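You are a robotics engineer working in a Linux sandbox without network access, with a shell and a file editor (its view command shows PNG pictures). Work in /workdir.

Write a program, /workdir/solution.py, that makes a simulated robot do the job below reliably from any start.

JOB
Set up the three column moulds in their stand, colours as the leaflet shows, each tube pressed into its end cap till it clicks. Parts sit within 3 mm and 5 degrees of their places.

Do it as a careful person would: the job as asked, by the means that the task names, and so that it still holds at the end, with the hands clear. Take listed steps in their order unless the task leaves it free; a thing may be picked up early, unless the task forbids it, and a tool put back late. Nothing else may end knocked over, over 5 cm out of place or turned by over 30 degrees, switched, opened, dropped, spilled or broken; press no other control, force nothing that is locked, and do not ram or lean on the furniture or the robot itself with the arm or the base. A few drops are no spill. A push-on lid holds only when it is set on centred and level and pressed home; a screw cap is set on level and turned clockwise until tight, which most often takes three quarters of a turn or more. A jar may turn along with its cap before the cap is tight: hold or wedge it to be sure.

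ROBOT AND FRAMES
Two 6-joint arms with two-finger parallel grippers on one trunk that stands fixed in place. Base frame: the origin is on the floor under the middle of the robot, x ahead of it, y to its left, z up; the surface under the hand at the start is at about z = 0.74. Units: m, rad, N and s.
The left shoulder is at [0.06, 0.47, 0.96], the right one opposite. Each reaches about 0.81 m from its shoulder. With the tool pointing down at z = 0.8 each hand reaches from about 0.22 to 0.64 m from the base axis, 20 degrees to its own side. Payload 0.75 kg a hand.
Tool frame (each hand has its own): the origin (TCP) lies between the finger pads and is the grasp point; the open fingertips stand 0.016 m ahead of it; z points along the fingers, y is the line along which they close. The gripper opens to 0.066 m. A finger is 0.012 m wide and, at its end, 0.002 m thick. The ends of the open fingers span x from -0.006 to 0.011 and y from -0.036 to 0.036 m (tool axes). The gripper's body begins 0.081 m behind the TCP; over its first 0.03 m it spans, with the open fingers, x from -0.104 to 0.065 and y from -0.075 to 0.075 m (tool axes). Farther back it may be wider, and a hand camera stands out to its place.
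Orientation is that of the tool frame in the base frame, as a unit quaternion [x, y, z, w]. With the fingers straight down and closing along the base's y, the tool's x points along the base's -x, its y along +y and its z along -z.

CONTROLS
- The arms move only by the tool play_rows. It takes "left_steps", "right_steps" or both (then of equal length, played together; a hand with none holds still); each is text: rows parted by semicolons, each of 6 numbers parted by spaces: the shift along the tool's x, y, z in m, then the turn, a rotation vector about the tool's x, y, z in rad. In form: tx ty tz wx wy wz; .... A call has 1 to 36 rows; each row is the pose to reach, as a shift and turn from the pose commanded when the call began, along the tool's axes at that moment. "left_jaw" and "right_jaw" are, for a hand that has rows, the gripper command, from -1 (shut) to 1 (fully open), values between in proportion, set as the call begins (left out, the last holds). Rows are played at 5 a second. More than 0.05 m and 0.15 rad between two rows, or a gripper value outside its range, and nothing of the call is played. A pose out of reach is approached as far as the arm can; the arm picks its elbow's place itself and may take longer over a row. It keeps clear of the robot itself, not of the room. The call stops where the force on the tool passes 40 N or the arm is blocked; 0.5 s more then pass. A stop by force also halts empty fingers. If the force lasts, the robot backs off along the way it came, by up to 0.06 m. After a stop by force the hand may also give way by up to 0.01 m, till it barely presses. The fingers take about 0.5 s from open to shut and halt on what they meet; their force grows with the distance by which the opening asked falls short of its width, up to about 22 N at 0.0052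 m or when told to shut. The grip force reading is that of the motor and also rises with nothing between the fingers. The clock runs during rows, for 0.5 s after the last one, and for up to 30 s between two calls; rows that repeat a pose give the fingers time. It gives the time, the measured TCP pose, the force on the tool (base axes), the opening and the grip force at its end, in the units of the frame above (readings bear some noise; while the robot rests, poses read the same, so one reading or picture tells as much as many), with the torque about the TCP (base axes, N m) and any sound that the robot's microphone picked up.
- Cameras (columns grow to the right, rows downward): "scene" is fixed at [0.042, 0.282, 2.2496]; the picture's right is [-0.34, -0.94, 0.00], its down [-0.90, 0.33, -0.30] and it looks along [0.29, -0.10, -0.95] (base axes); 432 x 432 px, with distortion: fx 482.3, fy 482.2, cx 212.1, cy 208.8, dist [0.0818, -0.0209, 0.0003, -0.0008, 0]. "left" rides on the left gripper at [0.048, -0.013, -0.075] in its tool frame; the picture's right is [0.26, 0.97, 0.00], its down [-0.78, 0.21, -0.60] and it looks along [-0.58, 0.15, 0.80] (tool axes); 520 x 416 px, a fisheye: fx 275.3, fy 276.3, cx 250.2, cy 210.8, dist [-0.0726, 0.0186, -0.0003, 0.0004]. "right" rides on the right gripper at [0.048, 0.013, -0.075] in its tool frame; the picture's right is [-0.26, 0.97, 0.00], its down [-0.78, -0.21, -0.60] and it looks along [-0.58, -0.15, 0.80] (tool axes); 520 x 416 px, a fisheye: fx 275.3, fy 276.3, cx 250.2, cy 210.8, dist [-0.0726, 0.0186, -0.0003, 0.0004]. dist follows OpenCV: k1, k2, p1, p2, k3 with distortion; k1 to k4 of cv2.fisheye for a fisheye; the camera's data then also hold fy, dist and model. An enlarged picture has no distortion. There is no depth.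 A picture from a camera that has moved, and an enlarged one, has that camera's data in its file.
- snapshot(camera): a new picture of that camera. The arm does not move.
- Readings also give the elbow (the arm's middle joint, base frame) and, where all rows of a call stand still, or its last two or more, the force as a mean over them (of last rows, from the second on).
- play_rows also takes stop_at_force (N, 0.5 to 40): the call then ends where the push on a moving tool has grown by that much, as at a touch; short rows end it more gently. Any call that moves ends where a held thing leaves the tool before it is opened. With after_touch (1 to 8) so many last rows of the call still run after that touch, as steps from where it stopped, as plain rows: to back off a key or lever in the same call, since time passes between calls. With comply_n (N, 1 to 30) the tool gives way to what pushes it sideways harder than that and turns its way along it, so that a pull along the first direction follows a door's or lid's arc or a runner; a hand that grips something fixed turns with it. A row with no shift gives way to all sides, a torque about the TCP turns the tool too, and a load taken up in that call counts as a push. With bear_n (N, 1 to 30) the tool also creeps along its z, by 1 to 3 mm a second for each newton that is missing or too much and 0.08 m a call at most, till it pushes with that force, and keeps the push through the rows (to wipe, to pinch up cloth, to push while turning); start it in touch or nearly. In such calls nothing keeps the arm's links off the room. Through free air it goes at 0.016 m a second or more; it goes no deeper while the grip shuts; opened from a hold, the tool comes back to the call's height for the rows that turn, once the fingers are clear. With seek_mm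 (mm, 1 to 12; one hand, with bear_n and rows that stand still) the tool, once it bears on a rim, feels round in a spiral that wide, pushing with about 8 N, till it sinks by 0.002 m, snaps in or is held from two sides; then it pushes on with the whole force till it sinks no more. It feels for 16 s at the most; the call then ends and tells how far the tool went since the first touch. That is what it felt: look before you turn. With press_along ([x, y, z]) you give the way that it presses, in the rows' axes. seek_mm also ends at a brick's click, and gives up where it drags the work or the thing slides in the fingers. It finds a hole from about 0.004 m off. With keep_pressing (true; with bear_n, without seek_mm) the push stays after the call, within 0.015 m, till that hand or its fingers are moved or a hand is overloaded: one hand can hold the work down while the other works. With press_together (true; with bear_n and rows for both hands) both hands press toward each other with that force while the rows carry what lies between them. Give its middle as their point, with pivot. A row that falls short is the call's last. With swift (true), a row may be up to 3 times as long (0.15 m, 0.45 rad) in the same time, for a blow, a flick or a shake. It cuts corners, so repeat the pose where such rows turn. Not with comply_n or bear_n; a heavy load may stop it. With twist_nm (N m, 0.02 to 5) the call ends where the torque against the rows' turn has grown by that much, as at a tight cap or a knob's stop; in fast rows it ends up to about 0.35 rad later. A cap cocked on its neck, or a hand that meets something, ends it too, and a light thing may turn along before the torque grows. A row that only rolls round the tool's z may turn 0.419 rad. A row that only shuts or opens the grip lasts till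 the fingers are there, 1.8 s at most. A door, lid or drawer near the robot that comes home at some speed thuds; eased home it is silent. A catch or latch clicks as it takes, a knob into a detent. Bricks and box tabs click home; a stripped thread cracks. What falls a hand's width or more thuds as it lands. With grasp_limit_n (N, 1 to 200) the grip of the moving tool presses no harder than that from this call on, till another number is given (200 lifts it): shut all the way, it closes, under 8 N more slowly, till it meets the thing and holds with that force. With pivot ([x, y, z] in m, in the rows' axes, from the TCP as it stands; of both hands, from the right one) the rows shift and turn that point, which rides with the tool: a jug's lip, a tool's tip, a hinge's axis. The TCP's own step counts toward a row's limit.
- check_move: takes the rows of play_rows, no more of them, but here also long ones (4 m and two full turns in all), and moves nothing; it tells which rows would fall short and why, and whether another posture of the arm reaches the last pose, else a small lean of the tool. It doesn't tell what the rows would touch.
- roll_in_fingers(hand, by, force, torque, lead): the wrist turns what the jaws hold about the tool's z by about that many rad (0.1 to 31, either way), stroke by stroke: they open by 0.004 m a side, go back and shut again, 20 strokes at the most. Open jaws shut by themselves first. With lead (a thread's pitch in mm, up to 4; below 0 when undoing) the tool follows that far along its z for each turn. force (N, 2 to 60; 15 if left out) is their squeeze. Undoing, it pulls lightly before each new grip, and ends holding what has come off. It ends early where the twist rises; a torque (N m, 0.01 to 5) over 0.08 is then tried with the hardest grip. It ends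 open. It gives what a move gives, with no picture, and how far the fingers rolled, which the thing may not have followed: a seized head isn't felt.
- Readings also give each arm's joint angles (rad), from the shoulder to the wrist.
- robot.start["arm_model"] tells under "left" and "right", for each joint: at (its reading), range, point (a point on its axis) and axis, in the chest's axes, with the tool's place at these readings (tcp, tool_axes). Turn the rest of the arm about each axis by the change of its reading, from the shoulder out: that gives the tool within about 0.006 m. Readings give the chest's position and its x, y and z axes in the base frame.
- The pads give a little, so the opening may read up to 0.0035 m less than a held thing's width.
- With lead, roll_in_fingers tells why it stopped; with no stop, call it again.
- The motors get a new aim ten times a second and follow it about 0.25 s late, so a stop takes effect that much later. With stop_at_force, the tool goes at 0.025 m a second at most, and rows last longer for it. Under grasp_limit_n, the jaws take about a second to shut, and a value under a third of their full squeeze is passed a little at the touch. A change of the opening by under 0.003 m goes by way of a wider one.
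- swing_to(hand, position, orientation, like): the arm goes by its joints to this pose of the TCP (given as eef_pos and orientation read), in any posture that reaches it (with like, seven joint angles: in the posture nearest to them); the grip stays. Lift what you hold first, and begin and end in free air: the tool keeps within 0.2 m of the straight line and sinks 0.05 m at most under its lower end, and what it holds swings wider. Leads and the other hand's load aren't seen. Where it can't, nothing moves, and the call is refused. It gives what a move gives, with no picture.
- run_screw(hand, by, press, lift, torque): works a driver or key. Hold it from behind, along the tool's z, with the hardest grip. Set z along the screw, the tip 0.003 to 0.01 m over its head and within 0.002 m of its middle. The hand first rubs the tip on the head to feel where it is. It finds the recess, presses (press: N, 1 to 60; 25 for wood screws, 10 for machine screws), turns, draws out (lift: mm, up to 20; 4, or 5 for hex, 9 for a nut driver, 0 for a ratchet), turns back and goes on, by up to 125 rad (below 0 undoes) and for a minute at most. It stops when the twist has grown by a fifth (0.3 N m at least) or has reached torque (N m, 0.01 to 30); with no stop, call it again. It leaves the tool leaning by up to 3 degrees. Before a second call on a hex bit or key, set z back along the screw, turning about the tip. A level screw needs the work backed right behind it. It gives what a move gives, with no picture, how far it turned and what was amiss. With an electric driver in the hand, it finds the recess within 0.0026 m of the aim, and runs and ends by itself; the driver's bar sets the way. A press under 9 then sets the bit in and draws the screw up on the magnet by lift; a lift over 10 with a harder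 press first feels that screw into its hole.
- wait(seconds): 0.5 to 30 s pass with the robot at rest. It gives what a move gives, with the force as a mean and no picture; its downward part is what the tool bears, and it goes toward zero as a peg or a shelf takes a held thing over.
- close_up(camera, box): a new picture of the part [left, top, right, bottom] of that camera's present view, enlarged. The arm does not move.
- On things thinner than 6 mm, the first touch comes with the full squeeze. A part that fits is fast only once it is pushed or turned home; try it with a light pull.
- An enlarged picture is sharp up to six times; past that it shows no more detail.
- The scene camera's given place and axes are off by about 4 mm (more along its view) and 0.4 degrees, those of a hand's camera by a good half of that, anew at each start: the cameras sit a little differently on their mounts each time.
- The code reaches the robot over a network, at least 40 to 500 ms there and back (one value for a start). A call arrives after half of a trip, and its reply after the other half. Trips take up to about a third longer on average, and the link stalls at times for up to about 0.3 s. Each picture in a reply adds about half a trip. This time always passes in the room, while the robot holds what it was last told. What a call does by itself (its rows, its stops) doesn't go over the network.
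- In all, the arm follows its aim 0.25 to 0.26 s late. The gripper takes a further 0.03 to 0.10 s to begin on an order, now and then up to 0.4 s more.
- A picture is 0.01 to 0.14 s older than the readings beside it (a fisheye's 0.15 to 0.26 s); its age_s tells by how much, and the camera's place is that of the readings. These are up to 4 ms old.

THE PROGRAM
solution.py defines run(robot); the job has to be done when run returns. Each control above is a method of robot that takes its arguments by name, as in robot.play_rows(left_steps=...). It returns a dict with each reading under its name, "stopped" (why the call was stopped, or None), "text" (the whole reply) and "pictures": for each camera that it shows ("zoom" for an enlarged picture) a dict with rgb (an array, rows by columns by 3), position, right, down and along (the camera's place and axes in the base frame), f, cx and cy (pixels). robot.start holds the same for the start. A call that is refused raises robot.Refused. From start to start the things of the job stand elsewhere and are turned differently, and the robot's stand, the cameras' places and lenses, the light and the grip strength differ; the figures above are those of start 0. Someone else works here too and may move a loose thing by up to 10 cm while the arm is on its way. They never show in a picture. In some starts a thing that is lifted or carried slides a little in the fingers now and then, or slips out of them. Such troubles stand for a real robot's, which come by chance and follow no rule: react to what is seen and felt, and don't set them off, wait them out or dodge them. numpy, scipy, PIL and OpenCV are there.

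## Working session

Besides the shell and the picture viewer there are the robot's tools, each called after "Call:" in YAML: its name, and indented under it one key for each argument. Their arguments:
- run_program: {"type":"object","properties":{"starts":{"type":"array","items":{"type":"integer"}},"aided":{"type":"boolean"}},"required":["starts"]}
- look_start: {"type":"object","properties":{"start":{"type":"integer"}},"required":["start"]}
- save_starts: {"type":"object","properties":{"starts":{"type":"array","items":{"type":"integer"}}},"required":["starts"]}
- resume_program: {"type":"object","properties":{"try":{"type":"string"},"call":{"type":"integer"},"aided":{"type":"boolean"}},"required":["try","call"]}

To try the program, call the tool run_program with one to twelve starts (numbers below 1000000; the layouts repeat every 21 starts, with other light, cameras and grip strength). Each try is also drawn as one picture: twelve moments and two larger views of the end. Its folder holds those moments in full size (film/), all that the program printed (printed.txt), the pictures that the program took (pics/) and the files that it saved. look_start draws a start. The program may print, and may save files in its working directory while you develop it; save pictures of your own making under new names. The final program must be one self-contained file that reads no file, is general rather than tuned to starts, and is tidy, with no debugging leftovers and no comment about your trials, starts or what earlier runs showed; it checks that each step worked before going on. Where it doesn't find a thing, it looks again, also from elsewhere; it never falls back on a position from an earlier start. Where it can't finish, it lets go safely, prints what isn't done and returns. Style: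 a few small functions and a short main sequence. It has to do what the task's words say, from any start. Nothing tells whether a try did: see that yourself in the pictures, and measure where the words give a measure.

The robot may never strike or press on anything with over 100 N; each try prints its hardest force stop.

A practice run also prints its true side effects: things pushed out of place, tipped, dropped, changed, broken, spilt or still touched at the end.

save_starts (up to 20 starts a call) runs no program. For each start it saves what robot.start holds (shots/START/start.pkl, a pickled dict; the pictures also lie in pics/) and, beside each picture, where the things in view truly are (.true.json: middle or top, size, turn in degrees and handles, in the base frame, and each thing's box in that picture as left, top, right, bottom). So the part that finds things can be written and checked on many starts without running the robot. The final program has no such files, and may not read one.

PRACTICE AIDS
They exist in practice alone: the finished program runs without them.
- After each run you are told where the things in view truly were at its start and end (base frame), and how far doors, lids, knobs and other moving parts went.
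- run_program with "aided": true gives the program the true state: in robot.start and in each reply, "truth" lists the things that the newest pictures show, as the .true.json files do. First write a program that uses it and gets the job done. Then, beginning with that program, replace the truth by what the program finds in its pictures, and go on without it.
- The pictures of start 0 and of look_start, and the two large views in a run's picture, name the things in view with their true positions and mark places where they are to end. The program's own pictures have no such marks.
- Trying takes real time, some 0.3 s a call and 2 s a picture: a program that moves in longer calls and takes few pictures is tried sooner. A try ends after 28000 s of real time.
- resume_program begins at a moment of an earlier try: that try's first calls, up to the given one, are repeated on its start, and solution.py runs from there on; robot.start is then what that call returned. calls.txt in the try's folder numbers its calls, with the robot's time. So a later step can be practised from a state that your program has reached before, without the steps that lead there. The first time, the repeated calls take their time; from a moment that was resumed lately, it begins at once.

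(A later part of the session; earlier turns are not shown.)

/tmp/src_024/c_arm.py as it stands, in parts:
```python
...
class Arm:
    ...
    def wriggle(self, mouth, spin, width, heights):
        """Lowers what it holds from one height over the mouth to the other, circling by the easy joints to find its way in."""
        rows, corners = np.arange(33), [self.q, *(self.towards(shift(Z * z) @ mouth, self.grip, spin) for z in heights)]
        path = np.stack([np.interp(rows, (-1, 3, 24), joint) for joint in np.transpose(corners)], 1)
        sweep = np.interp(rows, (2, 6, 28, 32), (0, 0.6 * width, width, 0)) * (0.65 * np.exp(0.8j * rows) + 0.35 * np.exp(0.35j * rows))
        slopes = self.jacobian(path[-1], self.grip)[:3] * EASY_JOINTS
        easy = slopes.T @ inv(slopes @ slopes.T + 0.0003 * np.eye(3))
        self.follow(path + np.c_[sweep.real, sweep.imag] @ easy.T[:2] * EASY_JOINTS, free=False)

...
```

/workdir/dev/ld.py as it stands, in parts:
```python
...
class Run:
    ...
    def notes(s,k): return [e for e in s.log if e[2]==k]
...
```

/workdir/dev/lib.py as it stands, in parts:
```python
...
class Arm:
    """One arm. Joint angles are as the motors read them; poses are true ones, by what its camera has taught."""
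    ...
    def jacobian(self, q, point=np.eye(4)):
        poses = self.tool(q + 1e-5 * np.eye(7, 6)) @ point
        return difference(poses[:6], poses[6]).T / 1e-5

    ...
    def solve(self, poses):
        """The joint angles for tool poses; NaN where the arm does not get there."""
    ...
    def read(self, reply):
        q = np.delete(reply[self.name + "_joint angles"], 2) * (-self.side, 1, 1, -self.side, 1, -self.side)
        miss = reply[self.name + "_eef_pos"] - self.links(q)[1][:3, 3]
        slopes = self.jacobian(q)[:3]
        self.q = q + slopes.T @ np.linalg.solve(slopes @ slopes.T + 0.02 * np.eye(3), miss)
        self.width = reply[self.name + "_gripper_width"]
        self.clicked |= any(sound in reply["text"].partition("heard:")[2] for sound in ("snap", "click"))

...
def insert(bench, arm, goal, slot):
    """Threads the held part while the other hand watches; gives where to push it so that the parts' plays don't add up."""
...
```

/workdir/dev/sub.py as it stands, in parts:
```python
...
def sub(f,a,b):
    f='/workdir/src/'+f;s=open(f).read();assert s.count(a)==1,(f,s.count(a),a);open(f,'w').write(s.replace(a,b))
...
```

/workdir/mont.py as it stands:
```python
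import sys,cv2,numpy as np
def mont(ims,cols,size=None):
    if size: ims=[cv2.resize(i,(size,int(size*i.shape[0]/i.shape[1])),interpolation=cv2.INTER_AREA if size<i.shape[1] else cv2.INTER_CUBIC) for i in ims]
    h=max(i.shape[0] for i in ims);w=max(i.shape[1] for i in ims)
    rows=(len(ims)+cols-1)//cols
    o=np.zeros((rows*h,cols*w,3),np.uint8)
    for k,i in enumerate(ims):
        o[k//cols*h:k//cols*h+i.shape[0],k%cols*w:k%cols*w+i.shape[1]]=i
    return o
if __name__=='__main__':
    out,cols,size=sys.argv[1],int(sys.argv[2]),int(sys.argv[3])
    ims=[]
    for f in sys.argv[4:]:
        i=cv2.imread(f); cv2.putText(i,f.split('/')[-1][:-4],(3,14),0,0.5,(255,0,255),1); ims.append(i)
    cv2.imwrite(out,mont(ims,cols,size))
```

```bash
cd /workdir && cat src/f_job.py src/z_dev.py
```

```text
# ---------------------------------------------------------------- watching

def best_vantage(bench, watcher, part, postures):
    """The posture from which the watcher sees most of the part, past the other arm in its postures."""
    points = surface(part)
    screens = bench.things(bench.board) + watcher.other.screens(postures[-1], WIDTH[part.kind])
    busy = np.vstack([*watcher.other.body(postures, OPEN), points + Z * 0.03])
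    options = vantages(bench, watcher, part.pose[:3, 3], np.add((0.16, 0.2, 0.25, 0.31, 0.39), 0.6 * extent(part.kind)), busy)

    def merit(q):
        eye = (watcher.tool(q) @ watcher.mount)[:3, 3]
        sight = eye - part.pose[:3, 3]
        effort = 0.04 * norm(q - watcher.q) + 0.05 * strain(q) + 0.15 * bench.whim()
        return visible(screens, points, eye).mean() - 1.5 * norm(sight) - abs(unit(sight)[2] - 0.8) - effort

    DEV.say("vantages", len(options))  #DEV
    return max(options, key=merit, default=watcher.parked)


def both_views(bench, part, centre):
    """The views of both hands' cameras, set right by the stand in them; the scene camera stands in for one that fails."""
    radius = max(0.1, extent(part.kind))
    views = [(arm, arm.look(centre, radius)) for arm in bench.arms]
    views = [view for arm, view in views if steady(bench, arm, view)]
    return views if len(views) == 2 else [*views, bench.look(centre, radius)]


def watch(bench, arm, target, mouth):
    """How far the held part is off the target's mouth; each view is first shifted to agree with the target."""
    part = arm.held
    views = both_views(bench, part, (mouth[:3, 3] + part.middle) / 2)
    for view in views * (target is not bench.stand):
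        seen = locate(view, target, loose(0.001, 0.005, 0.0003), 0.003, bench.screens(target))
        DEV.say("  target", view.lens.get("number"), target, seen, difference(seen.pose @ inv(target.pose) @ mouth, mouth))  #DEV
        if seen.share > 0.5:
            view.pose = shift(mouth[:3, 3] - apply(seen.pose @ inv(target.pose), mouth[:3, 3])) @ view.pose
    for spread, variants in ((0.008, leans(0.08)), (0.02, leans(0.15, 0.3))):
        pose = triangulate(views, part, loose(0.003, 0.05), spread, bench.screens(part), variants)
        if pose is not None:
            part.pose, arm.grip = pose, inv(arm.tool()) @ pose
            DEV.say("OFF", part, target.kind, difference(pose, mouth), DEV.true(part))  #DEV
            return offset(pose, mouth, part.kind not in ROUND)
    raise Setback(f"the {part} can't be made out over its place")


def sits(part, seat):
    return part.pose is not None and abs(offset(part.pose, seat) / loose(0.006, 0.055, 0.005 if part.kind == "rod" else 0.002)).max() < 1


def check_seat(bench, part, slot):
    """Looks for the part in the slot and notes it as seated if it sits there; a tube has to have clicked."""
    seat = part.pose = bench.seat(part.kind, slot)
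    sway = 0.002 if part.kind == "rod" else 0.05
    pose = triangulate(both_views(bench, part, part.middle), part, loose(0.002, sway), 0.008, bench.screens(part), leans(2 * sway))
    part.pose = pose if pose is not None and pose[2, 3] > seat[2, 3] - 0.006 else None
    DEV.say("PLACED", part, pose is not None and offset(pose, seat), DEV.true(part.at(seat)))  #DEV
    if part.kind == "tube" and bench.arms[0].clicked:
        part.pose, part.slot = pose if sits(part, seat) else seat, slot
    elif part.kind != "tube" and sits(part, seat):
        part.slot = slot


def eyed(bench, arm, part, slack, spread, variants=leans()):
    """The part's pose as the camera of the hand over it shows it."""
    view = arm.look((part.middle + arm.tool()[:3, 3]) / 2, 0.03 + extent(part.kind))
    guesses = [part.at(shift(Z * z) @ part.pose) for z in (0, -0.005, 0.005)]
    fit = max((locate(view, guess, slack, spread, bench.screens(part), variants) for guess in guesses), key=lambda fit: fit.count)
    DEV.say("eyed", part, fit, difference(fit.pose, part.pose))  #DEV
    if fit.share < 0.5:
        part.pose = None
        raise Setback(f"the {part} is not where it was")
    return fit.pose


# ---------------------------------------------------------------- handling

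SKID = 0.4  # the soft arm pushes outward by this share of how far it presses down


def take(bench, part, plan):
    """Shuts the hand on the part under it."""
    arm, hold = plan.arm, plan.pick_spin @ plan.hold
    arm.jaws(gape(part))
    part.pose = eyed(bench, arm, part, loose(0.008, 0.1, 0.003), 0.02, leans(0.2) if part.kind in SQUAT else leans())
    arm.settle(shift(Z * 0.02) @ part.pose @ hold, within=0.002)
    part.pose = eyed(bench, arm, part, loose(0.003, 0.03), 0.004)
    arm.settle(part.pose @ hold, within=0.0015)
    arm.jaws(0)
    DEV.say("shut %.4f" % arm.width, difference(arm.tool(), part.pose @ hold))  #DEV
    if abs(arm.width + 0.002 - WIDTH[part.kind]) > min(0.007, WIDTH[part.kind] / 2):
        arm.jaws(gape(part))
        raise Setback(f"the fingers have missed the {part}")
    arm.held, arm.grip, arm.source = part, inv(arm.tool()) @ part.pose, (part.pose, arm.q)


def carry(bench, arm, goal, posture):
    """Lifts the held part and brings it over the goal, with the arm near the posture."""
    arm.rise(headroom(bench, arm.held, arm.held.pose))
    travel(bench, arm, arm.towards(shift(Z * headroom(bench, arm.held, goal)) @ goal, arm.grip, q=posture))


def release(arm):
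    """Lets go and lifts the fingers clear of the part."""
    arm.follow([arm.q], free=False)
    part, arm.held = arm.held, None
    arm.jaws(gape(part))
    arm.rise(RISE + max(0, surface(part)[:, 2].max() - arm.tool()[2, 3]))


def set_down(arm, pose):
    arm.settle(shift(Z * 0.006) @ pose, arm.grip, within=0.002)
    arm.slide(shift(Z * -0.001) @ pose, arm.grip, pace=0.002, free=False)
    release(arm)


def gates(bench, part, goal, slot):
    """Yields what the part has to go into or over on its way down, each with the part's pose as it gets there."""
    for kind, height in GATES[part.kind]:
        target = next(t for t in (bench.stand, *bench.parts) if t.kind == kind and (t.slot == slot or kind not in ROUND))
        astray = np.eye(4) if target is bench.stand else target.pose @ inv(bench.seat(kind, target.slot))
        mouth = shift(Z * height) @ goal
        mouth[:2, 3] = apply(astray, mouth[:3, 3])[:2]
        yield target, mouth


def thread(bench, arm, target, mouth):
    """Lines the held part up just over the target's mouth and lowers it till it has gone in."""
    part = arm.held
    spin, inside = 0.3 if part.kind in ROUND else 4, -0.005 if part.kind == "rod" else -0.002
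    for width in (0.002, 0.0025, 0.003, 0.002, 0.004, 0.003):
        for _ in range(3):
            arm.settle(shift(Z * HOVER) @ mouth, arm.grip, spin, 0.0013, 3)
            if norm(watch(bench, arm, target, mouth) * (1, 1, 0.1, 0.05, 0.05, 0.12)) < 0.002:
                break
        arm.wriggle(mouth, spin, width, (0.001, -0.0075))
        if inside - 0.002 < offset(part.pose, mouth)[2] < HOVER:
            DEV.say("DEEPER", offset(part.pose, mouth))  #DEV
            arm.wriggle(mouth, spin, width, (-0.006, inside - 0.01))
        miss = watch(bench, arm, target, mouth)
        if miss[2] < inside - norm(miss[3:5]) * WIDTH[part.kind]:
            return
        DEV.say("MISSED", part, target.kind)  #DEV
        if miss[2] > HOVER:
            break
    raise Setback(f"the {part} does not go into its place")


def push_home(arm, seat):
    """Lowers the held part into its seat and lets go; a tube is pressed harder and harder till it clicks."""
    for depth in (0.002, 0.006, 0.01, 0.016, 0.024, 0.034):
        arm.slide(shift((SKID * arm.inward - Z) * depth) @ seat, arm.grip, 0.3, 0.005, free=False)
        DEV.say("press", depth, offset(arm.tool() @ arm.grip, seat))  #DEV
        if arm.held.kind != "tube" or arm.clicked:
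            break
    release(arm)


def insert(bench, arm, goal, slot):
    """Threads the held part while the other hand watches; gives where to push it so that the parts' plays don't add up."""
    steps = list(gates(bench, arm.held, goal, slot))
    postures = np.array([arm.q, arm.towards(goal, arm.grip), arm.towards(steps[0][1], arm.grip)])
    travel(bench, arm.other, best_vantage(bench, arm.other, arm.held.at(shift(Z * HOVER) @ steps[0][1]), postures))
    watch(bench, arm, *steps[0])
    for target, mouth in steps:
        thread(bench, arm, target, mouth)
    return shift((goal - mouth)[:3, 3] * (1, 1, 0)) @ goal


def move(bench, part, slot):
    """Takes the part one move on toward its slot."""
    seat = bench.seat(part.kind, slot)
    plan = plan_next(bench, part, seat)
    arm, goal = plan.arm, plan.goal @ plan.put_spin @ inv(plan.pick_spin)
    postures = arm.solve(np.array([shift(Z * rise) @ pose @ plan.pick_spin @ plan.hold for pose, rise in (
        (part.pose, RISE), (part.pose, 0), (goal, headroom(bench, part, goal)), (goal, 0.002))]))
    if cKDTree(np.vstack(arm.body(postures))).query(arm.other.body(arm.other.q))[0].min() < 0.06:
        travel(bench, arm.other, arm.other.parked)
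    travel(bench, arm, postures[0])
    take(bench, part, plan)
    if not sits(part, seat):
        carry(bench, arm, goal, postures[2])
    if plan.goal is not seat:
        return set_down(arm, goal)
    try:
        push_home(arm, part.pose if sits(part, seat) else insert(bench, arm, goal, slot))
    except Slip:
        arm.rise(RISE)
    check_seat(bench, part, slot)
    if part.pose is None:
        raise Setback(f"the {part} is not in its place")


def let_go(bench):
    """Puts back whatever a hand still holds, and parks the arms."""
    for arm in bench.arms:
        if arm.held:
            travel(bench, arm.other, arm.other.parked)
            with suppress(Slip):
                carry(bench, arm, *arm.source)
                set_down(arm, arm.source[0])
    park(bench)


# ---------------------------------------------------------------- the job

def start_over(bench, spare, slot):
    """Finds all loose parts anew; a spare part may also have fallen into the slot."""
    let_go(bench)
    for part in bench.parts:
        part.pose = None if part.slot is None else part.pose
    survey(bench, from_above)
    seat = bench.seat(spare[0].kind, slot)
    for part in [part for part in spare if part.pose is None or norm((part.pose - seat)[:3, 3]) < 0.02][:1]:
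        park(bench)
        for arm in bench.arms:
            travel(bench, arm, best_vantage(bench, arm, part.at(seat), arm.other.q[None]))
        check_seat(bench, part, slot)
    survey(bench, from_the_hands)


def install(bench, spare, slot):
    """Seats one of the spare parts in the slot, starting over after each setback."""
    bench.setbacks, patience, upset = 0, 16, False
    for arm in bench.arms:
        arm.clicked = False
    while all(part.slot != slot for part in spare):
        if patience <= 0:
            raise Setback(f"the {spare[0]} could not be put into its place")
        at_hand, seat = [part for part in spare if part.pose is not None], bench.seat(spare[0].kind, slot)
        patience -= 1 if at_hand or upset else 7
        try:
            if upset or not at_hand:
                start_over(bench, spare, slot)
            else:
                move(bench, min(at_hand, key=lambda part: norm((part.pose - seat)[:3, 3])), slot)
            upset = False
        except Setback as setback:
            DEV.say("SETBACK", setback)  #DEV
            print(f"Trying again: {setback}.")
            bench.setbacks, upset = bench.setbacks + 1, True
        DEV.state(bench)  #DEV


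def assemble(bench, colours):
    """Seats the parts kind by kind; the slot farthest from where they wait comes first."""
    for kind in SEAT:
        parts = [part for part in bench.parts if part.kind == kind]
        leftward = sum(part.middle[1] - bench.stand.middle[1] for part in parts if part.pose is not None)
        for slot in (1,) if kind == "yoke" else (2, 1, 0) if leftward > 0 else (0, 1, 2):
            if any(part.slot == slot for part in parts): continue  #DEV
            install(bench, [part for part in parts if part.slot is None and (part.colour == colours[slot] or part.colour not in PAINTS)], slot)


def run(robot):
    bench = Bench(robot)
    try:
        survey(bench, from_above)
        colours = read_leaflet(bench)
        for arm in bench.arms:
            calibrate(bench, arm)
        survey(bench, from_the_hands)
        DEV.state(bench)  #DEV
        assemble(bench, colours)
    except (Setback, robot.Refused) as reason:
        DEV.say("GIVEUP", reason)  #DEV
        print(f"Stopping: {reason}. Not in place: {', '.join(str(part) for part in bench.parts if part.slot is None)}.")
    for _ in range(3):
        with suppress(Setback, robot.Refused):
            return let_go(bench)


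# ---------------------------------------------------------------- development harness
import pickle, time, traceback


class Dev:
    views = 4

    def __init__(self):
        self.log, self.t0, self.n, self.zooms, self.truth, self.clock, self.spent = [], time.time(), 0, 0, [], 0, {}

    def fmt(self, a):
        if isinstance(a, Fit):
            return f"fit[{self.fmt(a.pose)} s{a.share:.2f} n{a.count:.0f}]"
        if isinstance(a, Plan):
            z = a.hold[:3, 2]
            return f"plan[{a.cost:.1f} {a.arm.name} h{a.hold[2, 3] * 1000:.0f} lean{np.degrees(np.arctan2(z[0], -z[2])):.0f} goal {self.fmt(a.goal)}]"
        if isinstance(a, np.ndarray) and a.shape == (4, 4):
            return "(%.1f %.1f %.1f t%.1f)" % (*(a[:3, 3] * 1000), np.degrees(tilt(a)))
        if isinstance(a, np.ndarray) and a.shape == (6,):
            return "<%.1f %.1f %.1f|%.1f %.1f %.1f>" % (*(a[:3] * 1000), *np.degrees(a[3:]))
        return str(a)

    def say(self, *a):
        line = f"#{self.n} z{self.zooms} {self.clock:.0f}s/{time.time() - self.t0:.0f} " + " ".join(map(self.fmt, a))
        with open("trace.txt", "a") as f:
            f.write(line + "\n")

    def note(self, *a):
        self.log.append((self.n, self.zooms) + a)

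    def fit(self, view, thing, best, screens):
        pack = lambda t: (t.kind, t.colour, t.pose, None, [pack(r) for r in t.riders])
        self.note("fit", view.lens.get("number"), view.pose, pack(thing), tuple(best), [pack(t) for t in screens])

    def true(self, thing):
        ts = [t for t in self.truth if t["name"].endswith(thing.kind)]
        t = min(ts, key=lambda t: norm(t["centre"] - thing.middle), default=None)
        return t and f"true({t['centre'][0] * 1000:.0f} {t['centre'][1] * 1000:.0f} {t['centre'][2] * 1000:.0f} t{t['tilt']})"

    def state(self, bench):
        pack = lambda t: (t.pose, t.slot)
        arms = [{k: (bench.parts.index(v) if isinstance(v, Thing) else list(v) if isinstance(v, list) else v) for k, v in vars(a).items() if k not in ("robot", "other")} for a in bench.arms]
        self.note("state", bench.camera, [pack(t) for t in (bench.stand, bench.board, bench.leaflet, *bench.parts)], arms)
        self.say("STATE")
        self.save()

    def restore(self, bench, run, call):
        log = pickle.load(open(f"/workdir/runs/{run}/log.pkl", "rb"))
        _, _, _, bench.camera, things, arms = [e for e in log if e[2] == "state" and e[0] == call][-1]
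        for t, (pose, slot) in zip((bench.stand, bench.board, bench.leaflet, *bench.parts), things):
            t.pose, t.slot = pose, slot
        for a, d in zip(bench.arms, arms):
            vars(a).update(d)
            a.held = None if a.held is None else bench.parts[a.held]
        self.n = call

    def save(self):
        pickle.dump(self.log, open("log.pkl", "wb"))


class Spy:
    def __init__(self, robot):
        self.robot, self.start, self.Refused = robot, dict(robot.start), robot.Refused
        DEV.truth = robot.start.get("truth", [])

    def __getattr__(self, name):
        def call(**k):
            t = time.time()
            r = getattr(self.robot, name)(**k)
            DEV.n += 1
            DEV.spent[name] = DEV.spent.get(name, 0) + time.time() - t
            DEV.truth, DEV.clock = r.get("truth", DEV.truth), r.get("clock", DEV.clock)
            if "zoom" in r.get("pictures", {}):
                DEV.zooms += 1
                r["pictures"]["zoom"]["number"] = DEV.zooms
            DEV.note("call", name, k, {a: b for a, b in r.items() if a != "pictures"})
            extra = [l for l in r["text"].split("\n") if not l.startswith(("left_", "right_", "clock", "chest", "left joints", "right joints", "stops so far"))]
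            if extra and name != "close_up":
                DEV.say("REPLY", name, r["stopped"], extra)
            return r
        return call


def resumed(robot, run, call):
    robot.start = pickle.load(open(f"/workdir/runs/{run}/start.pkl", "rb"))
    pickle.dump(robot.start, open("start.pkl", "wb"))
    bench = Bench(robot)
    DEV.restore(bench, run, call)
    return bench


DEV = Dev()
job = run


def run(robot):
    try:
        spy = Spy(robot)
        if "arm_model" in robot.start and len(robot.start.get("pictures", {})) == 3:
            pickle.dump(robot.start, open("start.pkl", "wb"))
        (globals().get("experiment") or job)(spy)
    except Exception:
        DEV.say(traceback.format_exc())
        print(traceback.format_exc()[-700:])
    finally:
        DEV.say("END", {k: round(v) for k, v in DEV.spent.items()})
        DEV.save()
```

```bash
cd /workdir && cat tr.sh; cat dev/xdrop.py; for s in 145 148 149; do echo == $s; grep -n "MISSED\|SETBACK\|DROP" runs/024_start$s/trace.txt | cut -c1-140; done
```

```text
#!/bin/bash
# tr.sh run [grep -v pattern] : trace without survey
grep -v "inspect\|FOUND\|${2:-travel}" /workdir/runs/$1/trace.txt | cut -c1-${3:-190}


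def experiment(robot):
    dice = np.random.default_rng(int(abs(robot.start["pictures"]["scene"]["position"][1]) * 1e5))
    plain, drops = Arm.follow, []

    def follow(self, path, free=True, **options):
        far = norm((self.tool(path[-1]) - self.tool())[:2, 3]) > 0.06
        if self.held and far and len(drops) < 6 and dice.uniform() < 0.3:
            row = min(len(path), dice.integers(7, 19))
            drops.append(self.held)
            plain(self, path[:row])
            DEV.say("DROP", self.held, row, len(path), self.held.pose)
            self.jaws(OPEN)
            self.rise(0.03)
            self.jaws(0)
            path = np.linspace(self.q, path[-1], 12)
        plain(self, path, free, **options)
    Arm.follow = follow
    global print
    print = lambda *a: None
    job(robot)
== 145
60:#56 z34 166s/254 DROP orange cap 14 14 (347.4 67.9 782.0 t0.1)
61:#60 z34 173s/257 SETBACK the orange cap has left the fingers
417:#332 z147 771s/999 MISSED purple rod tube
418:#332 z147 771s/999 SETBACK the purple rod does not go into its place
444:#365 z161 840s/1062 SETBACK the purple rod has left the fingers
547:#389 z179 908s/1230 SETBACK the purple rod is not where it was
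737:#425 z204 1042s/1613 DROP purple rod 9 27 (356.5 -139.2 799.7 t88.4)
738:#429 z204 1049s/1617 SETBACK the purple rod has left the fingers
919:#551 z252 1359s/2049 DROP purple guide 7 7 (411.9 -92.2 790.0 t0.1)
920:#555 z252 1366s/2055 SETBACK the purple guide has left the fingers
988:#611 z277 1490s/2227 DROP teal guide 10 15 (425.5 -182.5 783.3 t3.7)
989:#615 z277 1497s/2230 SETBACK the teal guide has left the fingers
1005:#638 z287 1548s/2281 DROP teal guide 8 8 (411.9 -91.3 790.9 t0.2)
1006:#642 z287 1555s/2286 SETBACK the teal guide has left the fingers
1072:#696 z311 1675s/2444 DROP yellow guide 8 25 (533.7 -220.3 825.5 t24.3)
1073:#700 z311 1682s/2450 SETBACK the yellow guide has left the fingers
== 148
229:#140 z67 366s/550 DROP wooden yoke 10 10 (552.3 64.0 860.2 t0.1)
230:#144 z67 372s/555 SETBACK the wooden yoke has left the fingers
553:#311 z140 790s/1302 SETBACK the purple rod has left the fingers
656:#352 z163 901s/1528 MISSED purple rod tube
834:#511 z212 1301s/2129 SETBACK the teal guide is not where it was
851:#531 z222 1345s/2171 DROP teal guide 10 10 (403.5 -68.5 788.7 t0.3)
852:#535 z222 1351s/2175 SETBACK the teal guide has left the fingers
926:#598 z248 1484s/2348 DROP yellow guide 14 24 (462.8 -90.9 897.5 t25.9)
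928:#602 z248 1490s/2353 SETBACK the yellow guide has left the fingers
== 149
205:#168 z76 408s/566 DROP white tube 7 14 (503.6 247.8 880.1 t2.0)
206:#172 z76 415s/570 SETBACK the white tube has left the fingers
265:#199 z95 460s/649 DROP white tube 9 9 (493.2 54.0 847.9 t0.2)
266:#203 z95 467s/653 SETBACK the white tube has left the fingers
404:#284 z135 639s/896 DROP white tube 14 21 (462.6 513.0 806.3 t28.6)
405:#288 z135 646s/900 SETBACK the white tube has left the fingers
494:#345 z164 763s/1064 DROP purple rod 11 13 (333.4 -11.9 796.1 t0.3)
495:#349 z164 770s/1069 SETBACK the purple rod has left the fingers
568:#402 z188 890s/1318 DROP teal rod 18 21 (483.1 105.4 948.6 t0.3)
569:#406 z188 897s/1323 SETBACK the teal rod has left the fingers
635:#444 z204 992s/1487 DROP teal rod 12 19 (497.4 215.5 957.4 t0.4)
636:#448 z204 999s/1494 SETBACK the teal rod has left the fingers
725:#496 z226 1121s/1711 MISSED teal rod tube
920:#630 z279 1446s/2175 SETBACK the yellow guide is not where it was
```

```bash
cd /workdir && sed -n 372,446p runs/024_start145/trace.txt | grep -v "    try" | cut -c1-170
```

```text
#289 z135 674s/900 REPLY play_rows None ['heard: snap']
#289 z135 674s/900 press 0.002 <1.9 -1.3 0.5|-0.1 -0.4 0.0>
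#294 z137 679s/907 steady 136 left s0.75 n268 <-1.7 0.3 -0.6|-0.1 -0.8 -0.2>
#294 z137 679s/908 steady 137 right s0.87 n335 <-2.5 -0.3 -1.3|0.2 -0.8 0.1>
#294 z137 679s/910   view 136 white tube fit[(600.9 90.0 762.6 t1.3) s0.96 n196] <0.3 -0.8 -0.6|-0.3 -1.3 0.0>
#294 z137 679s/910   view 137 white tube fit[(600.5 91.1 763.5 t1.4) s1.00 n177] <-0.1 0.3 0.3|0.3 -1.4 0.0>
#294 z137 679s/910 PLACED white tube <-0.1 -0.2 -0.0|-0.0 -1.3 0.0> true(601 91 818 t0)
#294 z137 679s/910 STATE
#294 z137 679s/911 plan purple rod plan[4.5 right h138 lean48 goal (412.0 -90.5 749.0 t0.0)]
#294 z137 679s/911 travel right spare 0.14
#298 z138 693s/918 eyed purple rod fit[(756.4 -450.2 739.8 t0.4) s0.81 n128] <0.6 -3.4 -0.2|-0.1 0.4 0.0>
#300 z139 696s/920 eyed purple rod fit[(756.2 -450.2 740.0 t0.5) s0.83 n144] <-0.2 0.0 0.1|0.0 0.1 -0.0>
#304 z139 702s/923 shut 0.0063 <0.3 0.0 -0.6|-0.3 0.0 0.3>
#305 z139 704s/925 travel right spare 0.04
#311 z139 720s/937 STATE
#311 z139 720s/937 plan purple rod plan[0.8 left h138 lean40 goal (600.6 90.8 763.2 t0.0)]
#311 z139 720s/937 travel right spare 0.17
#312 z139 727s/942 travel left spare 0.10
#315 z140 732s/948 eyed purple rod fit[(414.9 -90.7 748.6 t0.3) s0.83 n166] <1.3 0.6 -0.8|0.2 -0.1 -0.0>
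#317 z141 735s/952 eyed purple rod fit[(414.4 -90.8 748.5 t0.2) s0.82 n172] <-0.5 -0.1 -0.1|0.0 0.1 0.0>
#319 z141 739s/954 shut 0.0063 <0.8 -0.8 -1.1|0.0 -0.0 0.1>
#320 z141 741s/956 travel left spare 0.18
#321 z141 745s/960 vantages 65
#321 z141 745s/961 travel right spare 5.42
#325 z143 755s/970 steady 142 left s0.88 n554 <-4.3 0.6 0.0|-0.1 -0.8 -0.2>
#325 z143 755s/970 steady 143 right s0.84 n282 <-3.9 -0.2 -1.4|0.1 -0.7 0.0>
#325 z143 755s/971   target 142 white tube fit[(600.5 90.6 763.0 t1.3) s0.85 n142] <0.0 0.0 -0.1|-0.1 0.0 -0.0>
#325 z143 755s/971   target 143 white tube fit[(600.5 90.7 763.1 t1.3) s0.81 n134] <0.0 -0.0 -0.0|0.0 -0.0 0.0>
#325 z143 755s/971   view 142 purple rod fit[(599.0 90.1 895.6 t1.2) s0.82 n145] <-1.8 -0.1 0.8|-0.4 -0.9 0.0>
#325 z143 755s/972   view 143 purple rod fit[(599.3 90.5 894.9 t1.6) s0.83 n140] <-1.6 0.4 0.1|-0.0 -1.5 0.0>
#325 z143 755s/972 OFF purple rod tube <1.1 -0.6 22.2|-0.7 -1.5 -0.1> true(603 92 971 t1)
#329 z145 760s/979 steady 144 left s0.86 n573 <-3.7 0.6 0.0|-0.0 -0.6 -0.1>
#329 z145 760s/980 steady 145 right s0.89 n310 <-3.2 0.2 -1.7|0.0 -0.6 0.0>
#329 z145 760s/980   target 144 white tube fit[(600.6 90.5 763.1 t1.3) s0.94 n156] <0.0 0.0 -0.1|-0.1 -0.0 -0.0>
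#329 z145 760s/981   target 145 white tube fit[(600.6 90.8 763.2 t1.3) s0.92 n151] <0.0 -0.0 -0.0|0.1 -0.0 0.0>
#329 z145 760s/983   view 144 purple rod fit[(598.0 91.7 876.8 t1.1) s0.83 n150] <-0.6 0.3 -0.0|0.3 0.8 0.0>
#329 z145 760s/983   view 145 purple rod fit[(599.1 90.7 876.0 t0.7) s0.77 n121] <0.4 -0.8 -0.9|0.4 -0.2 -0.0>
#329 z145 760s/983 OFF purple rod tube <0.8 0.7 2.3|0.3 0.1 -0.0> true(604 91 950 t1)
#332 z147 771s/993 steady 146 left s0.85 n543 <-3.2 0.4 -0.1|-0.1 -0.7 -0.1>
#332 z147 771s/995 steady 147 right s0.83 n271 <-3.3 -0.1 -1.5|0.1 -0.5 -0.0>
#332 z147 771s/996   target 146 white tube fit[(600.5 90.4 763.1 t1.3) s0.89 n146] <0.0 0.0 -0.1|-0.1 0.0 -0.0>
#332 z147 771s/996   target 147 white tube fit[(600.6 90.8 763.2 t1.4) s0.79 n115] <0.0 -0.0 0.0|0.1 -0.1 0.0>
#332 z147 771s/998   view 146 purple rod fit[(604.8 88.0 881.5 t2.4) s0.83 n148] <3.9 -1.7 1.5|-0.6 -1.1 -0.0>
#332 z147 771s/999   view 147 purple rod fit[(604.8 87.7 881.3 t3.2) s0.79 n128] <3.9 -2.1 1.3|-0.8 -1.9 0.0>
#332 z147 771s/999 OFF purple rod tube <6.9 -2.8 7.9|-1.5 -2.9 -0.1> true(606 90 956 t2)
#332 z147 771s/999 MISSED purple rod tube
#332 z147 771s/999 SETBACK the purple rod does not go into its place
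#332 z147 771s/999 STATE
#332 z147 771s/999 travel right spare 5.57
#334 z147 783s/1009 travel left spare 0.58
#340 z147 797s/1020 travel left spare 0.17
#349 z154 808s/1031 inspect purple guide fit[(420.5 -245.2 749.0 t0.1) s0.83 n133]
#350 z155 808s/1033 inspect teal guide fit[(356.9 -366.3 741.0 t0.1) s0.81 n126]
#351 z156 808s/1037 inspect yellow guide fit[(542.3 -299.8 749.0 t0.1) s0.82 n129]
#352 z157 808s/1039 inspect purple rod fit[(416.5 -93.0 749.0 t0.1) s0.86 n111]
#353 z158 808s/1040 inspect teal rod fit[(648.9 -198.4 749.0 t0.1) s0.84 n158]
#354 z159 808s/1044 inspect yellow rod fit[(527.0 -399.8 749.0 t0.1) s0.84 n163]
#354 z159 808s/1044 SURVEY missing
#354 z159 808s/1044 STATE
#354 z159 808s/1044 plan purple rod plan[1.0 left h138 lean48 goal (600.6 90.8 763.2 t0.0)]
#354 z159 808s/1044 travel left spare 0.12
#358 z160 827s/1052 eyed purple rod fit[(417.7 -94.1 748.2 t0.3) s0.83 n121] <1.1 -1.1 -0.8|0.3 0.2 0.0>
#360 z161 829s/1055 eyed purple rod fit[(417.5 -94.5 748.2 t0.1) s0.83 n132] <-0.1 -0.4 0.0|-0.1 -0.1 -0.0>
#362 z161 833s/1057 shut 0.0063 <0.6 -0.3 2.6|-0.1 -0.1 0.0>
#363 z161 835s/1059 travel left spare 0.16
#364 z161 838s/1061 REPLY play_rows stopped in row 11 (left hand): the held thing left the tool; the commanded pose is now the measured one ['heard: thud', 'stopped in ro
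#365 z161 840s/1062 SETBACK the purple rod has left the fingers
#365 z161 840s/1062 STATE
#365 z161 840s/1062 travel left spare 5.38
```

```bash
cd /workdir/dev && export OMP_NUM_THREADS=1 && cat s3.py && python3 s3.py 024_start145 324 333 left rod | cut -c1-260; python3 ld.py 024_start145 3 420 144 145 146 147
```

```text
"""s3.py RUN lo hi hand [kind] : calls with joint angles and truth"""
from ld import *
r=Run(sys.argv[1]);lo,hi=int(sys.argv[2]),int(sys.argv[3]);h=sys.argv[4];k=sys.argv[5] if len(sys.argv)>5 else 'zz'
np.set_printoptions(precision=3)
for e in r.notes('call'):
    if lo<=e[0]<=hi:
        R=e[5];p=np.array(R.get(h+'_eef_pos',p if 'p' in dir() else [0,0,0]))
        ts=sorted([t for t in R.get('truth',[]) if t['name'].endswith(k)],key=lambda t:norm(t['centre']-p))[:1]
        print(e[0],e[3][:4],[a[:1] for a in e[4] if 'steps' in a],p,np.delete(R[h+'_joint angles'],2) if h+'_joint angles' in R else '',R.get(h+'_gripper_width'),R.get(h+'_wrist_force'),[(t['centre'],t['tilt']) for t in ts])
324 clos [] [0 0 0]  None None [([0.53, -0.399, 0.824], 0)]
325 clos [] [0 0 0]  None None [([0.53, -0.399, 0.824], 0)]
326 play ['l'] [0.604 0.093 1.019] [ 0.611  0.689  0.815 -0.017  0.956  0.068] 0.0063 [-1.8, 1.3, -1.8] [([0.601, 0.091, 0.955], 1)]
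327 play ['l'] [0.607 0.092 1.016] [ 0.611  0.709  0.789 -0.024  0.969  0.068] 0.0063 [3.5, -3.9, 1.6] [([0.604, 0.092, 0.952], 1)]
328 clos [] [0.607 0.092 1.016]  None None [([0.604, 0.091, 0.951], 1)]
329 clos [] [0.607 0.092 1.016]  None None [([0.604, 0.091, 0.95], 1)]
330 play ['l'] [0.606 0.093 1.02 ] [ 0.611  0.682  0.831 -0.028  0.929  0.075] 0.0065 [1.9, -0.8, 1.2] [([0.606, 0.09, 0.956], 2)]
331 clos [] [0.606 0.093 1.02 ]  None None [([0.606, 0.09, 0.956], 2)]
332 clos [] [0.606 0.093 1.02 ]  None None [([0.606, 0.09, 0.956], 2)]
333 play ['r'] [0.606 0.092 1.017] [ 0.613  0.686  0.834 -0.03   0.927  0.077] 0.0065 [0.0, 1.0, 0.2] [([0.606, 0.09, 0.953], 2)]
```

View /tmp/m.png

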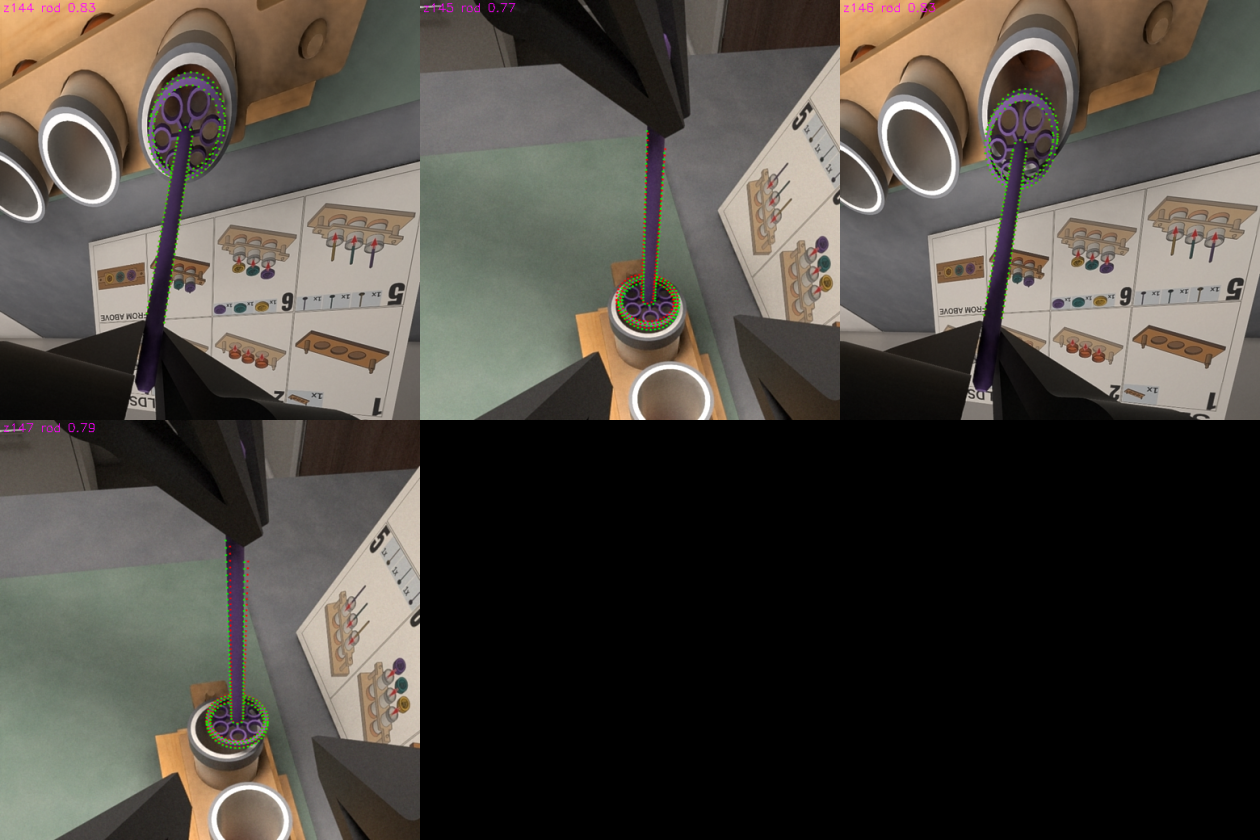

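```bash
cd /workdir/dev && export OMP_NUM_THREADS=1 && sed -n 1,60p ld.py && cat > s9.py <<'E'
"""wriggle statistics: shoulder direction of a straight descent vs. miss"""
from ld import *
import glob,re,os
rows=[]
for d in sorted(sum((glob.glob(f'/workdir/runs/{p}_start*') for p in sys.argv[1:]),[])):
    r=Run(os.path.basename(d));tr=open(d+'/trace.txt').read().split('\n')
    st=pickle.load(open(d+'/start.pkl','rb'))
    class R: start=st
    arms={h:Arm(R,h) for h in ('left','right')}
    calls={e[0]:e for e in r.notes('call')}
    for e in r.notes('follow'):
        n,h,goal,step,miss,free=e[0],e[3],e[4],e[5],e[6],e[-1]
        k=calls[n][4];txt=k.get(h+'_steps','')
        if free or txt.count(';')<35: continue
        a=arms[h];dq=np.linalg.solve(a.jacobian(goal),np.r_[0,0,-.0085,0,0,0])
        after=[l for l in tr if l.startswith('#') and n<=int(l.split()[0][1:])<=n+4]
        off=[l for l in after if ' OFF ' in l]
        deeper=any('DEEPER' in l and l.startswith(f'#{n} ') for l in after);second=any('DEEPER' in l and l.startswith(f'#{n-1} ') for l in tr)
        missed=any('MISSED' in l for l in after)
        if second or not off: continue
        w=off[0].split();rows.append((w[5]+'>'+w[6],dq[1]*1000,deeper,missed,e[9][2]*1000,os.path.basename(d),n,miss[1]*1000))
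for kind in sorted({r[0] for r in rows}):
    for name,f in (('sh<6.3',lambda v:v<6.3),('sh>=6.3',lambda v:v>=6.3)):
        s=[r for r in rows if r[0]==kind and f(r[1])]
        if s: print(kind,name,len(s),'deeper',sum(r[2] for r in s),'missed',sum(r[3] for r in s),'dz mean %.1f sd %.1f'%(np.mean([r[4] for r in s]),np.std([r[4] for r in s])))
for r in rows:
    if r[3]: print(r[0],'sh %.1f'%r[1],r[2],'dz %.1f'%r[4],r[5],r[6],'shmiss %.0f'%r[7])
E
python3 s9.py 018 019 020 021 024
```

```text
"""helpers to load a run"""
import sys,glob,json;sys.path.insert(0,'/workdir/dev');sys.path.insert(0,'/workdir')
from lib import *
from mont import mont
np.set_printoptions(precision=1,suppress=True,linewidth=200)
def unpack(t): return Thing(*t[:4],*[[unpack(r) for r in t[4]]] if len(t)>4 else [])
class Run:
    def __init__(s,name):
        s.dir=sorted(glob.glob(f'/workdir/runs/{name}*'))[0];s.log=pickle.load(open(s.dir+'/log.pkl','rb'));s.zs=sorted(glob.glob(s.dir+'/pics/*_zoom.png'),key=lambda f:int(f.split('/')[-1].split('_')[0]))
    def pic(s,n):
        f=s.zs[n-1];d=json.load(open(f[:-4]+'.json'));d['rgb']=cv2.imread(f)[...,::-1].copy();d['number']=n;return d
    def notes(s,k): return [e for e in s.log if e[2]==k]
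    def draw(s,e,scale=1):
        _,_,_,n,vp,t,fit,scr=e;v=View(s.pic(n),vp);im=cv2.resize(v.rgb[...,::-1],None,fx=scale,fy=scale,interpolation=cv2.INTER_CUBIC)
        for pose,c in((t[2],(0,0,255)),(fit[0],(0,255,0))):
            for p in v.outline(unpack(t).at(pose),[unpack(x) for x in scr])[1]: cv2.circle(im,tuple((((p+.5)*scale-.5)*16).astype(int)),10,c,-1,cv2.LINE_AA,4)
        cv2.putText(im,f'z{n} {t[0]} {fit[1]:.2f}',(3,14),0,.5,(255,0,255),1);return im
if __name__=='__main__':
    r=Run(sys.argv[1]);cols,size=int(sys.argv[2]),int(sys.argv[3]);ims=[]
    for a in sys.argv[4:]:
        n,_,k=a.partition(':');n=int(n);es=[e for e in r.notes('fit') if e[3]==n and e[5][0].startswith(k)] if k!='raw' else []
        if es: ims.append(r.draw(es[-1],max(1,size/520)))
        else:
            im=r.pic(n)['rgb'][...,::-1].copy();cv2.putText(im,f'z{n}',(3,14),0,.5,(255,0,255),1);ims.append(im)
    cv2.imwrite('/tmp/m.png',mont(ims,cols,size))
cap>stand sh>=6.3 131 deeper 2 missed 3 dz mean 0.2 sd 1.2
guide>rod sh<6.3 26 deeper 2 missed 3 dz mean -0.4 sd 5.2
guide>rod sh>=6.3 89 deeper 4 missed 2 dz mean -1.9 sd 3.2
guide>tube sh>=6.3 115 deeper 5 missed 6 dz mean 0.9 sd 3.4
rod>tube sh<6.3 138 deeper 32 missed 39 dz mean 1.5 sd 5.3
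rod>tube sh>=6.3 14 deeper 1 missed 1 dz mean -2.2 sd 3.2
tube>cap sh>=6.3 113 deeper 0 missed 1 dz mean -1.4 sd 1.8
tube>yoke sh<6.3 20 deeper 2 missed 1 dz mean -0.5 sd 4.0
tube>yoke sh>=6.3 94 deeper 0 missed 1 dz mean -1.6 sd 1.8
yoke>stand sh>=6.3 40 deeper 0 missed 0 dz mean -2.1 sd 2.5
rod>tube sh 3.2 False dz 5.9 018_start64 508 shmiss 7
tube>yoke sh 5.8 False dz 6.8 018_start65 212 shmiss 13
rod>tube sh 5.1 False dz 8.9 018_start65 378 shmiss 15
rod>tube sh 4.1 False dz 7.8 018_start68 336 shmiss 11
rod>tube sh 4.1 False dz 5.6 018_start68 342 shmiss 0
guide>rod sh 4.8 False dz 10.2 018_start68 437 shmiss 15
guide>rod sh 7.2 False dz 7.1 018_start70 458 shmiss 4
guide>rod sh 7.1 False dz 7.2 018_start70 465 shmiss 1
cap>stand sh 15.5 False dz 3.0 018_start73 93 shmiss 3
rod>tube sh 1.4 False dz 5.9 018_start73 375 shmiss 6
guide>rod sh 6.1 False dz 5.2 018_start76 424 shmiss 10
cap>stand sh 16.5 False dz 6.3 018_start78 130 shmiss 4
rod>tube sh 6.1 False dz 9.7 018_start78 521 shmiss 10
rod>tube sh 6.2 False dz 3.8 018_start78 528 shmiss 8
rod>tube sh 6.1 False dz 3.5 018_start78 534 shmiss 2
tube>cap sh 12.1 False dz 6.8 018_start82 194 shmiss 1
rod>tube sh 3.8 False dz 7.6 018_start82 410 shmiss 5
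rod>tube sh 2.8 False dz 7.5 018_start82 440 shmiss 14
rod>tube sh 2.9 False dz 1.4 018_start82 455 shmiss 4
rod>tube sh -0.4 False dz 6.5 018_start82 492 shmiss 6
guide>tube sh 11.4 False dz 7.7 018_start82 573 shmiss 3
guide>tube sh 11.4 False dz 7.3 018_start82 579 shmiss 3
tube>yoke sh 6.6 False dz 5.6 019_start102 235 shmiss 8
rod>tube sh 2.8 False dz 1.9 019_start102 292 shmiss 2
rod>tube sh 4.8 False dz 6.7 019_start103 352 shmiss 9
rod>tube sh 4.7 False dz 3.9 019_start103 363 shmiss 6
rod>tube sh 4.7 False dz 2.4 019_start103 374 shmiss 6
rod>tube sh 4.8 False dz 7.4 019_start103 387 shmiss 10
rod>tube sh 4.8 False dz 5.6 019_start103 393 shmiss 9
rod>tube sh 4.5 False dz 7.1 019_start103 399 shmiss 9
rod>tube sh 4.9 False dz 6.8 019_start103 437 shmiss 7
rod>tube sh 5.0 False dz 6.5 019_start103 445 shmiss 10
rod>tube sh 4.9 False dz 4.7 019_start103 452 shmiss 9
rod>tube sh 4.7 False dz 6.3 019_start103 458 shmiss 9
rod>tube sh 4.7 False dz -1.3 019_start87 505 shmiss -2
rod>tube sh 7.1 False dz 6.2 019_start88 284 shmiss 3
guide>rod sh 4.6 False dz 9.1 019_start88 421 shmiss 13
rod>tube sh 5.3 False dz 12.2 019_start92 303 shmiss 16
rod>tube sh 5.9 False dz 4.7 019_start98 344 shmiss 2
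rod>tube sh 5.7 False dz 4.1 019_start98 354 shmiss 7
rod>tube sh 5.5 False dz 5.2 019_start98 360 shmiss 9
rod>tube sh 6.0 False dz 7.4 019_start98 378 shmiss 14
rod>tube sh 1.5 False dz 5.7 019_start98 431 shmiss 9
rod>tube sh 4.4 True dz 6.4 020_start108 340 shmiss 9
rod>tube sh 4.5 True dz 3.7 020_start108 354 shmiss 5
rod>tube sh 5.0 True dz 2.7 020_start108 368 shmiss -2
guide>tube sh 9.4 True dz 6.8 020_start108 456 shmiss 5
rod>tube sh 4.3 True dz 15.0 020_start117 313 shmiss 18
rod>tube sh -0.0 True dz 12.7 020_start117 330 shmiss 13
rod>tube sh 4.9 False dz -3.4 020_start124 316 shmiss -6
guide>tube sh 10.3 True dz 20.1 020_start124 441 shmiss 19
guide>tube sh 10.3 True dz 19.5 020_start124 460 shmiss 20
guide>tube sh 10.3 True dz 18.8 020_start124 469 shmiss 20
rod>tube sh -1.4 False dz 14.4 024_start145 330 shmiss 14
rod>tube sh 3.3 True dz 8.0 024_start148 349 shmiss 10
rod>tube sh 1.0 False dz -3.7 024_start149 494 shmiss -0
cap>stand sh 18.0 True dz 7.1 024_start152 80 shmiss 3
```

```bash
cd /workdir && python3 - <<'E'
import sys; sys.path.insert(0,'dev')
from sub import *
sub('c_arm.py','''        sweep = np.interp(rows''','''        path[4:, 1] = path[4:, 1].clip(path[3, 1] + 0.001)  # a shoulder on its way up would yield to the rim
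        sweep = np.interp(rows''')
E
grep -n "clip(path" src/c_arm.py; sed -n 540,556p runs/024_start148/trace.txt | cut -c1-220; echo; grep -n "missed" -B12 runs/024_start146/trace.txt | grep -v "    try"| cut -c1-200 | head -40;  echo; grep -n "missed" -B12 runs/024_start147/trace.txt | grep -v "    try"| cut -c1-200 | head -40
```

```text
182:        path[4:, 1] = path[4:, 1].clip(path[3, 1] + 0.001)  # a shoulder on its way up would yield to the rim
#294 z136 756s/1234 press 0.006 <2.2 -1.4 -0.7|-0.7 -0.7 0.0>
#299 z138 761s/1251 steady 137 left s0.78 n247 <1.4 0.2 -0.4|-0.3 0.2 0.0>
#299 z138 761s/1252 steady 138 right s0.92 n375 <0.5 0.5 0.3|-0.3 0.2 0.1>
#299 z138 761s/1253   view 137 white tube fit[(553.8 134.6 762.9 t0.7) s0.97 n194] <0.4 -0.3 -0.3|-0.3 0.7 0.0>
#299 z138 761s/1253   view 138 white tube fit[(553.9 134.9 762.6 t0.6) s0.98 n195] <0.5 -0.1 -0.6|-0.4 0.5 0.0>
#299 z138 761s/1253 PLACED white tube <0.5 -0.4 -0.3|-0.3 0.6 0.0> true(552 142 818 t0)
#299 z138 761s/1253 STATE
#299 z138 761s/1255 plan purple rod plan[3.3 right h137 lean24 goal (364.3 -45.9 749.0 t0.0)]
#299 z138 761s/1255 travel right spare 0.15
#303 z139 775s/1286 eyed purple rod fit[(652.7 -419.7 737.4 t0.5) s0.78 n158] <-2.4 2.9 -2.6|-0.1 0.5 0.0>
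#306 z140 778s/1293 eyed purple rod fit[(652.7 -419.6 737.1 t0.7) s0.76 n149] <-0.1 0.2 -0.3|0.1 0.2 -0.0>
#308 z140 782s/1296 shut 0.0065 <-0.2 0.6 0.1|0.2 0.2 -0.1>
#309 z140 784s/1298 travel right spare 0.33
#311 z140 790s/1302 SETBACK the purple rod has left the fingers
#311 z140 790s/1302 STATE
#312 z140 792s/1303 travel right spare 3.70
#315 z140 802s/1310 travel left spare 0.60

123-#84 z53 208s/354 inspect purple rod fit[(446.9 -272.1 749.0 t0.2) s0.78 n85]
125-#85 z54 208s/358 inspect teal rod fit[(541.7 -254.1 749.0 t0.1) s0.82 n106]
127-#86 z55 208s/362 inspect yellow rod fit[(425.8 -186.1 749.0 t0.2) s0.83 n88]
128-#86 z55 208s/362 SURVEY missing
129-#86 z55 208s/362 STATE
130-#86 z55 208s/363 plan orange cap plan[3.1 right h28 lean40 goal (553.7 -50.0 759.2 t0.0)]
131-#86 z55 208s/363 travel right spare 0.17
132-#90 z56 253s/373 eyed orange cap fit[(488.5 2.5 762.1 t28.0) s0.81 n130] <0.1 2.3 -1.0|-0.2 0.0 -0.1>
133-#92 z57 256s/376 eyed orange cap fit[(488.6 2.3 762.0 t27.9) s0.78 n106] <0.1 -0.1 -0.1|-0.0 0.1 -0.0>
134-#94 z57 261s/379 shut 0.0157 <-0.6 1.9 3.4|0.1 -0.0 0.3>
135:#95 z57 262s/380 SETBACK the fingers have missed the orange cap

221-#132 z76 300s/497 inspect purple rod fit[(457.4 -183.2 749.0 t0.0) s0.82 n106]
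223-#133 z77 300s/499 inspect teal rod fit[(581.4 -73.1 749.0 t0.0) s0.82 n111]
225-#134 z78 300s/502 inspect yellow rod fit[(375.3 -178.2 749.0 t0.0) s0.86 n114]
226-#134 z78 300s/502 SURVEY missing
227-#134 z78 300s/502 STATE
228-#134 z78 300s/509 plan orange cap plan[6.3 left h24 lean-32 goal (457.4 331.2 749.0 t0.0)]
229-#134 z78 300s/509 travel left spare 0.35
230-#137 z79 340s/518 eyed orange cap fit[(404.8 392.8 775.7 t72.0) s0.84 n134] <1.0 0.3 0.3|0.5 10.5 -2.7>
231-#139 z80 343s/521 eyed orange cap fit[(405.5 394.3 776.0 t73.0) s0.78 n114] <0.6 1.5 0.3|1.1 1.5 5.6>
232-#141 z80 347s/524 shut 0.0067 <-0.4 2.2 0.7|0.4 -0.1 0.3>
233:#142 z80 349s/526 SETBACK the fingers have missed the orange cap
```

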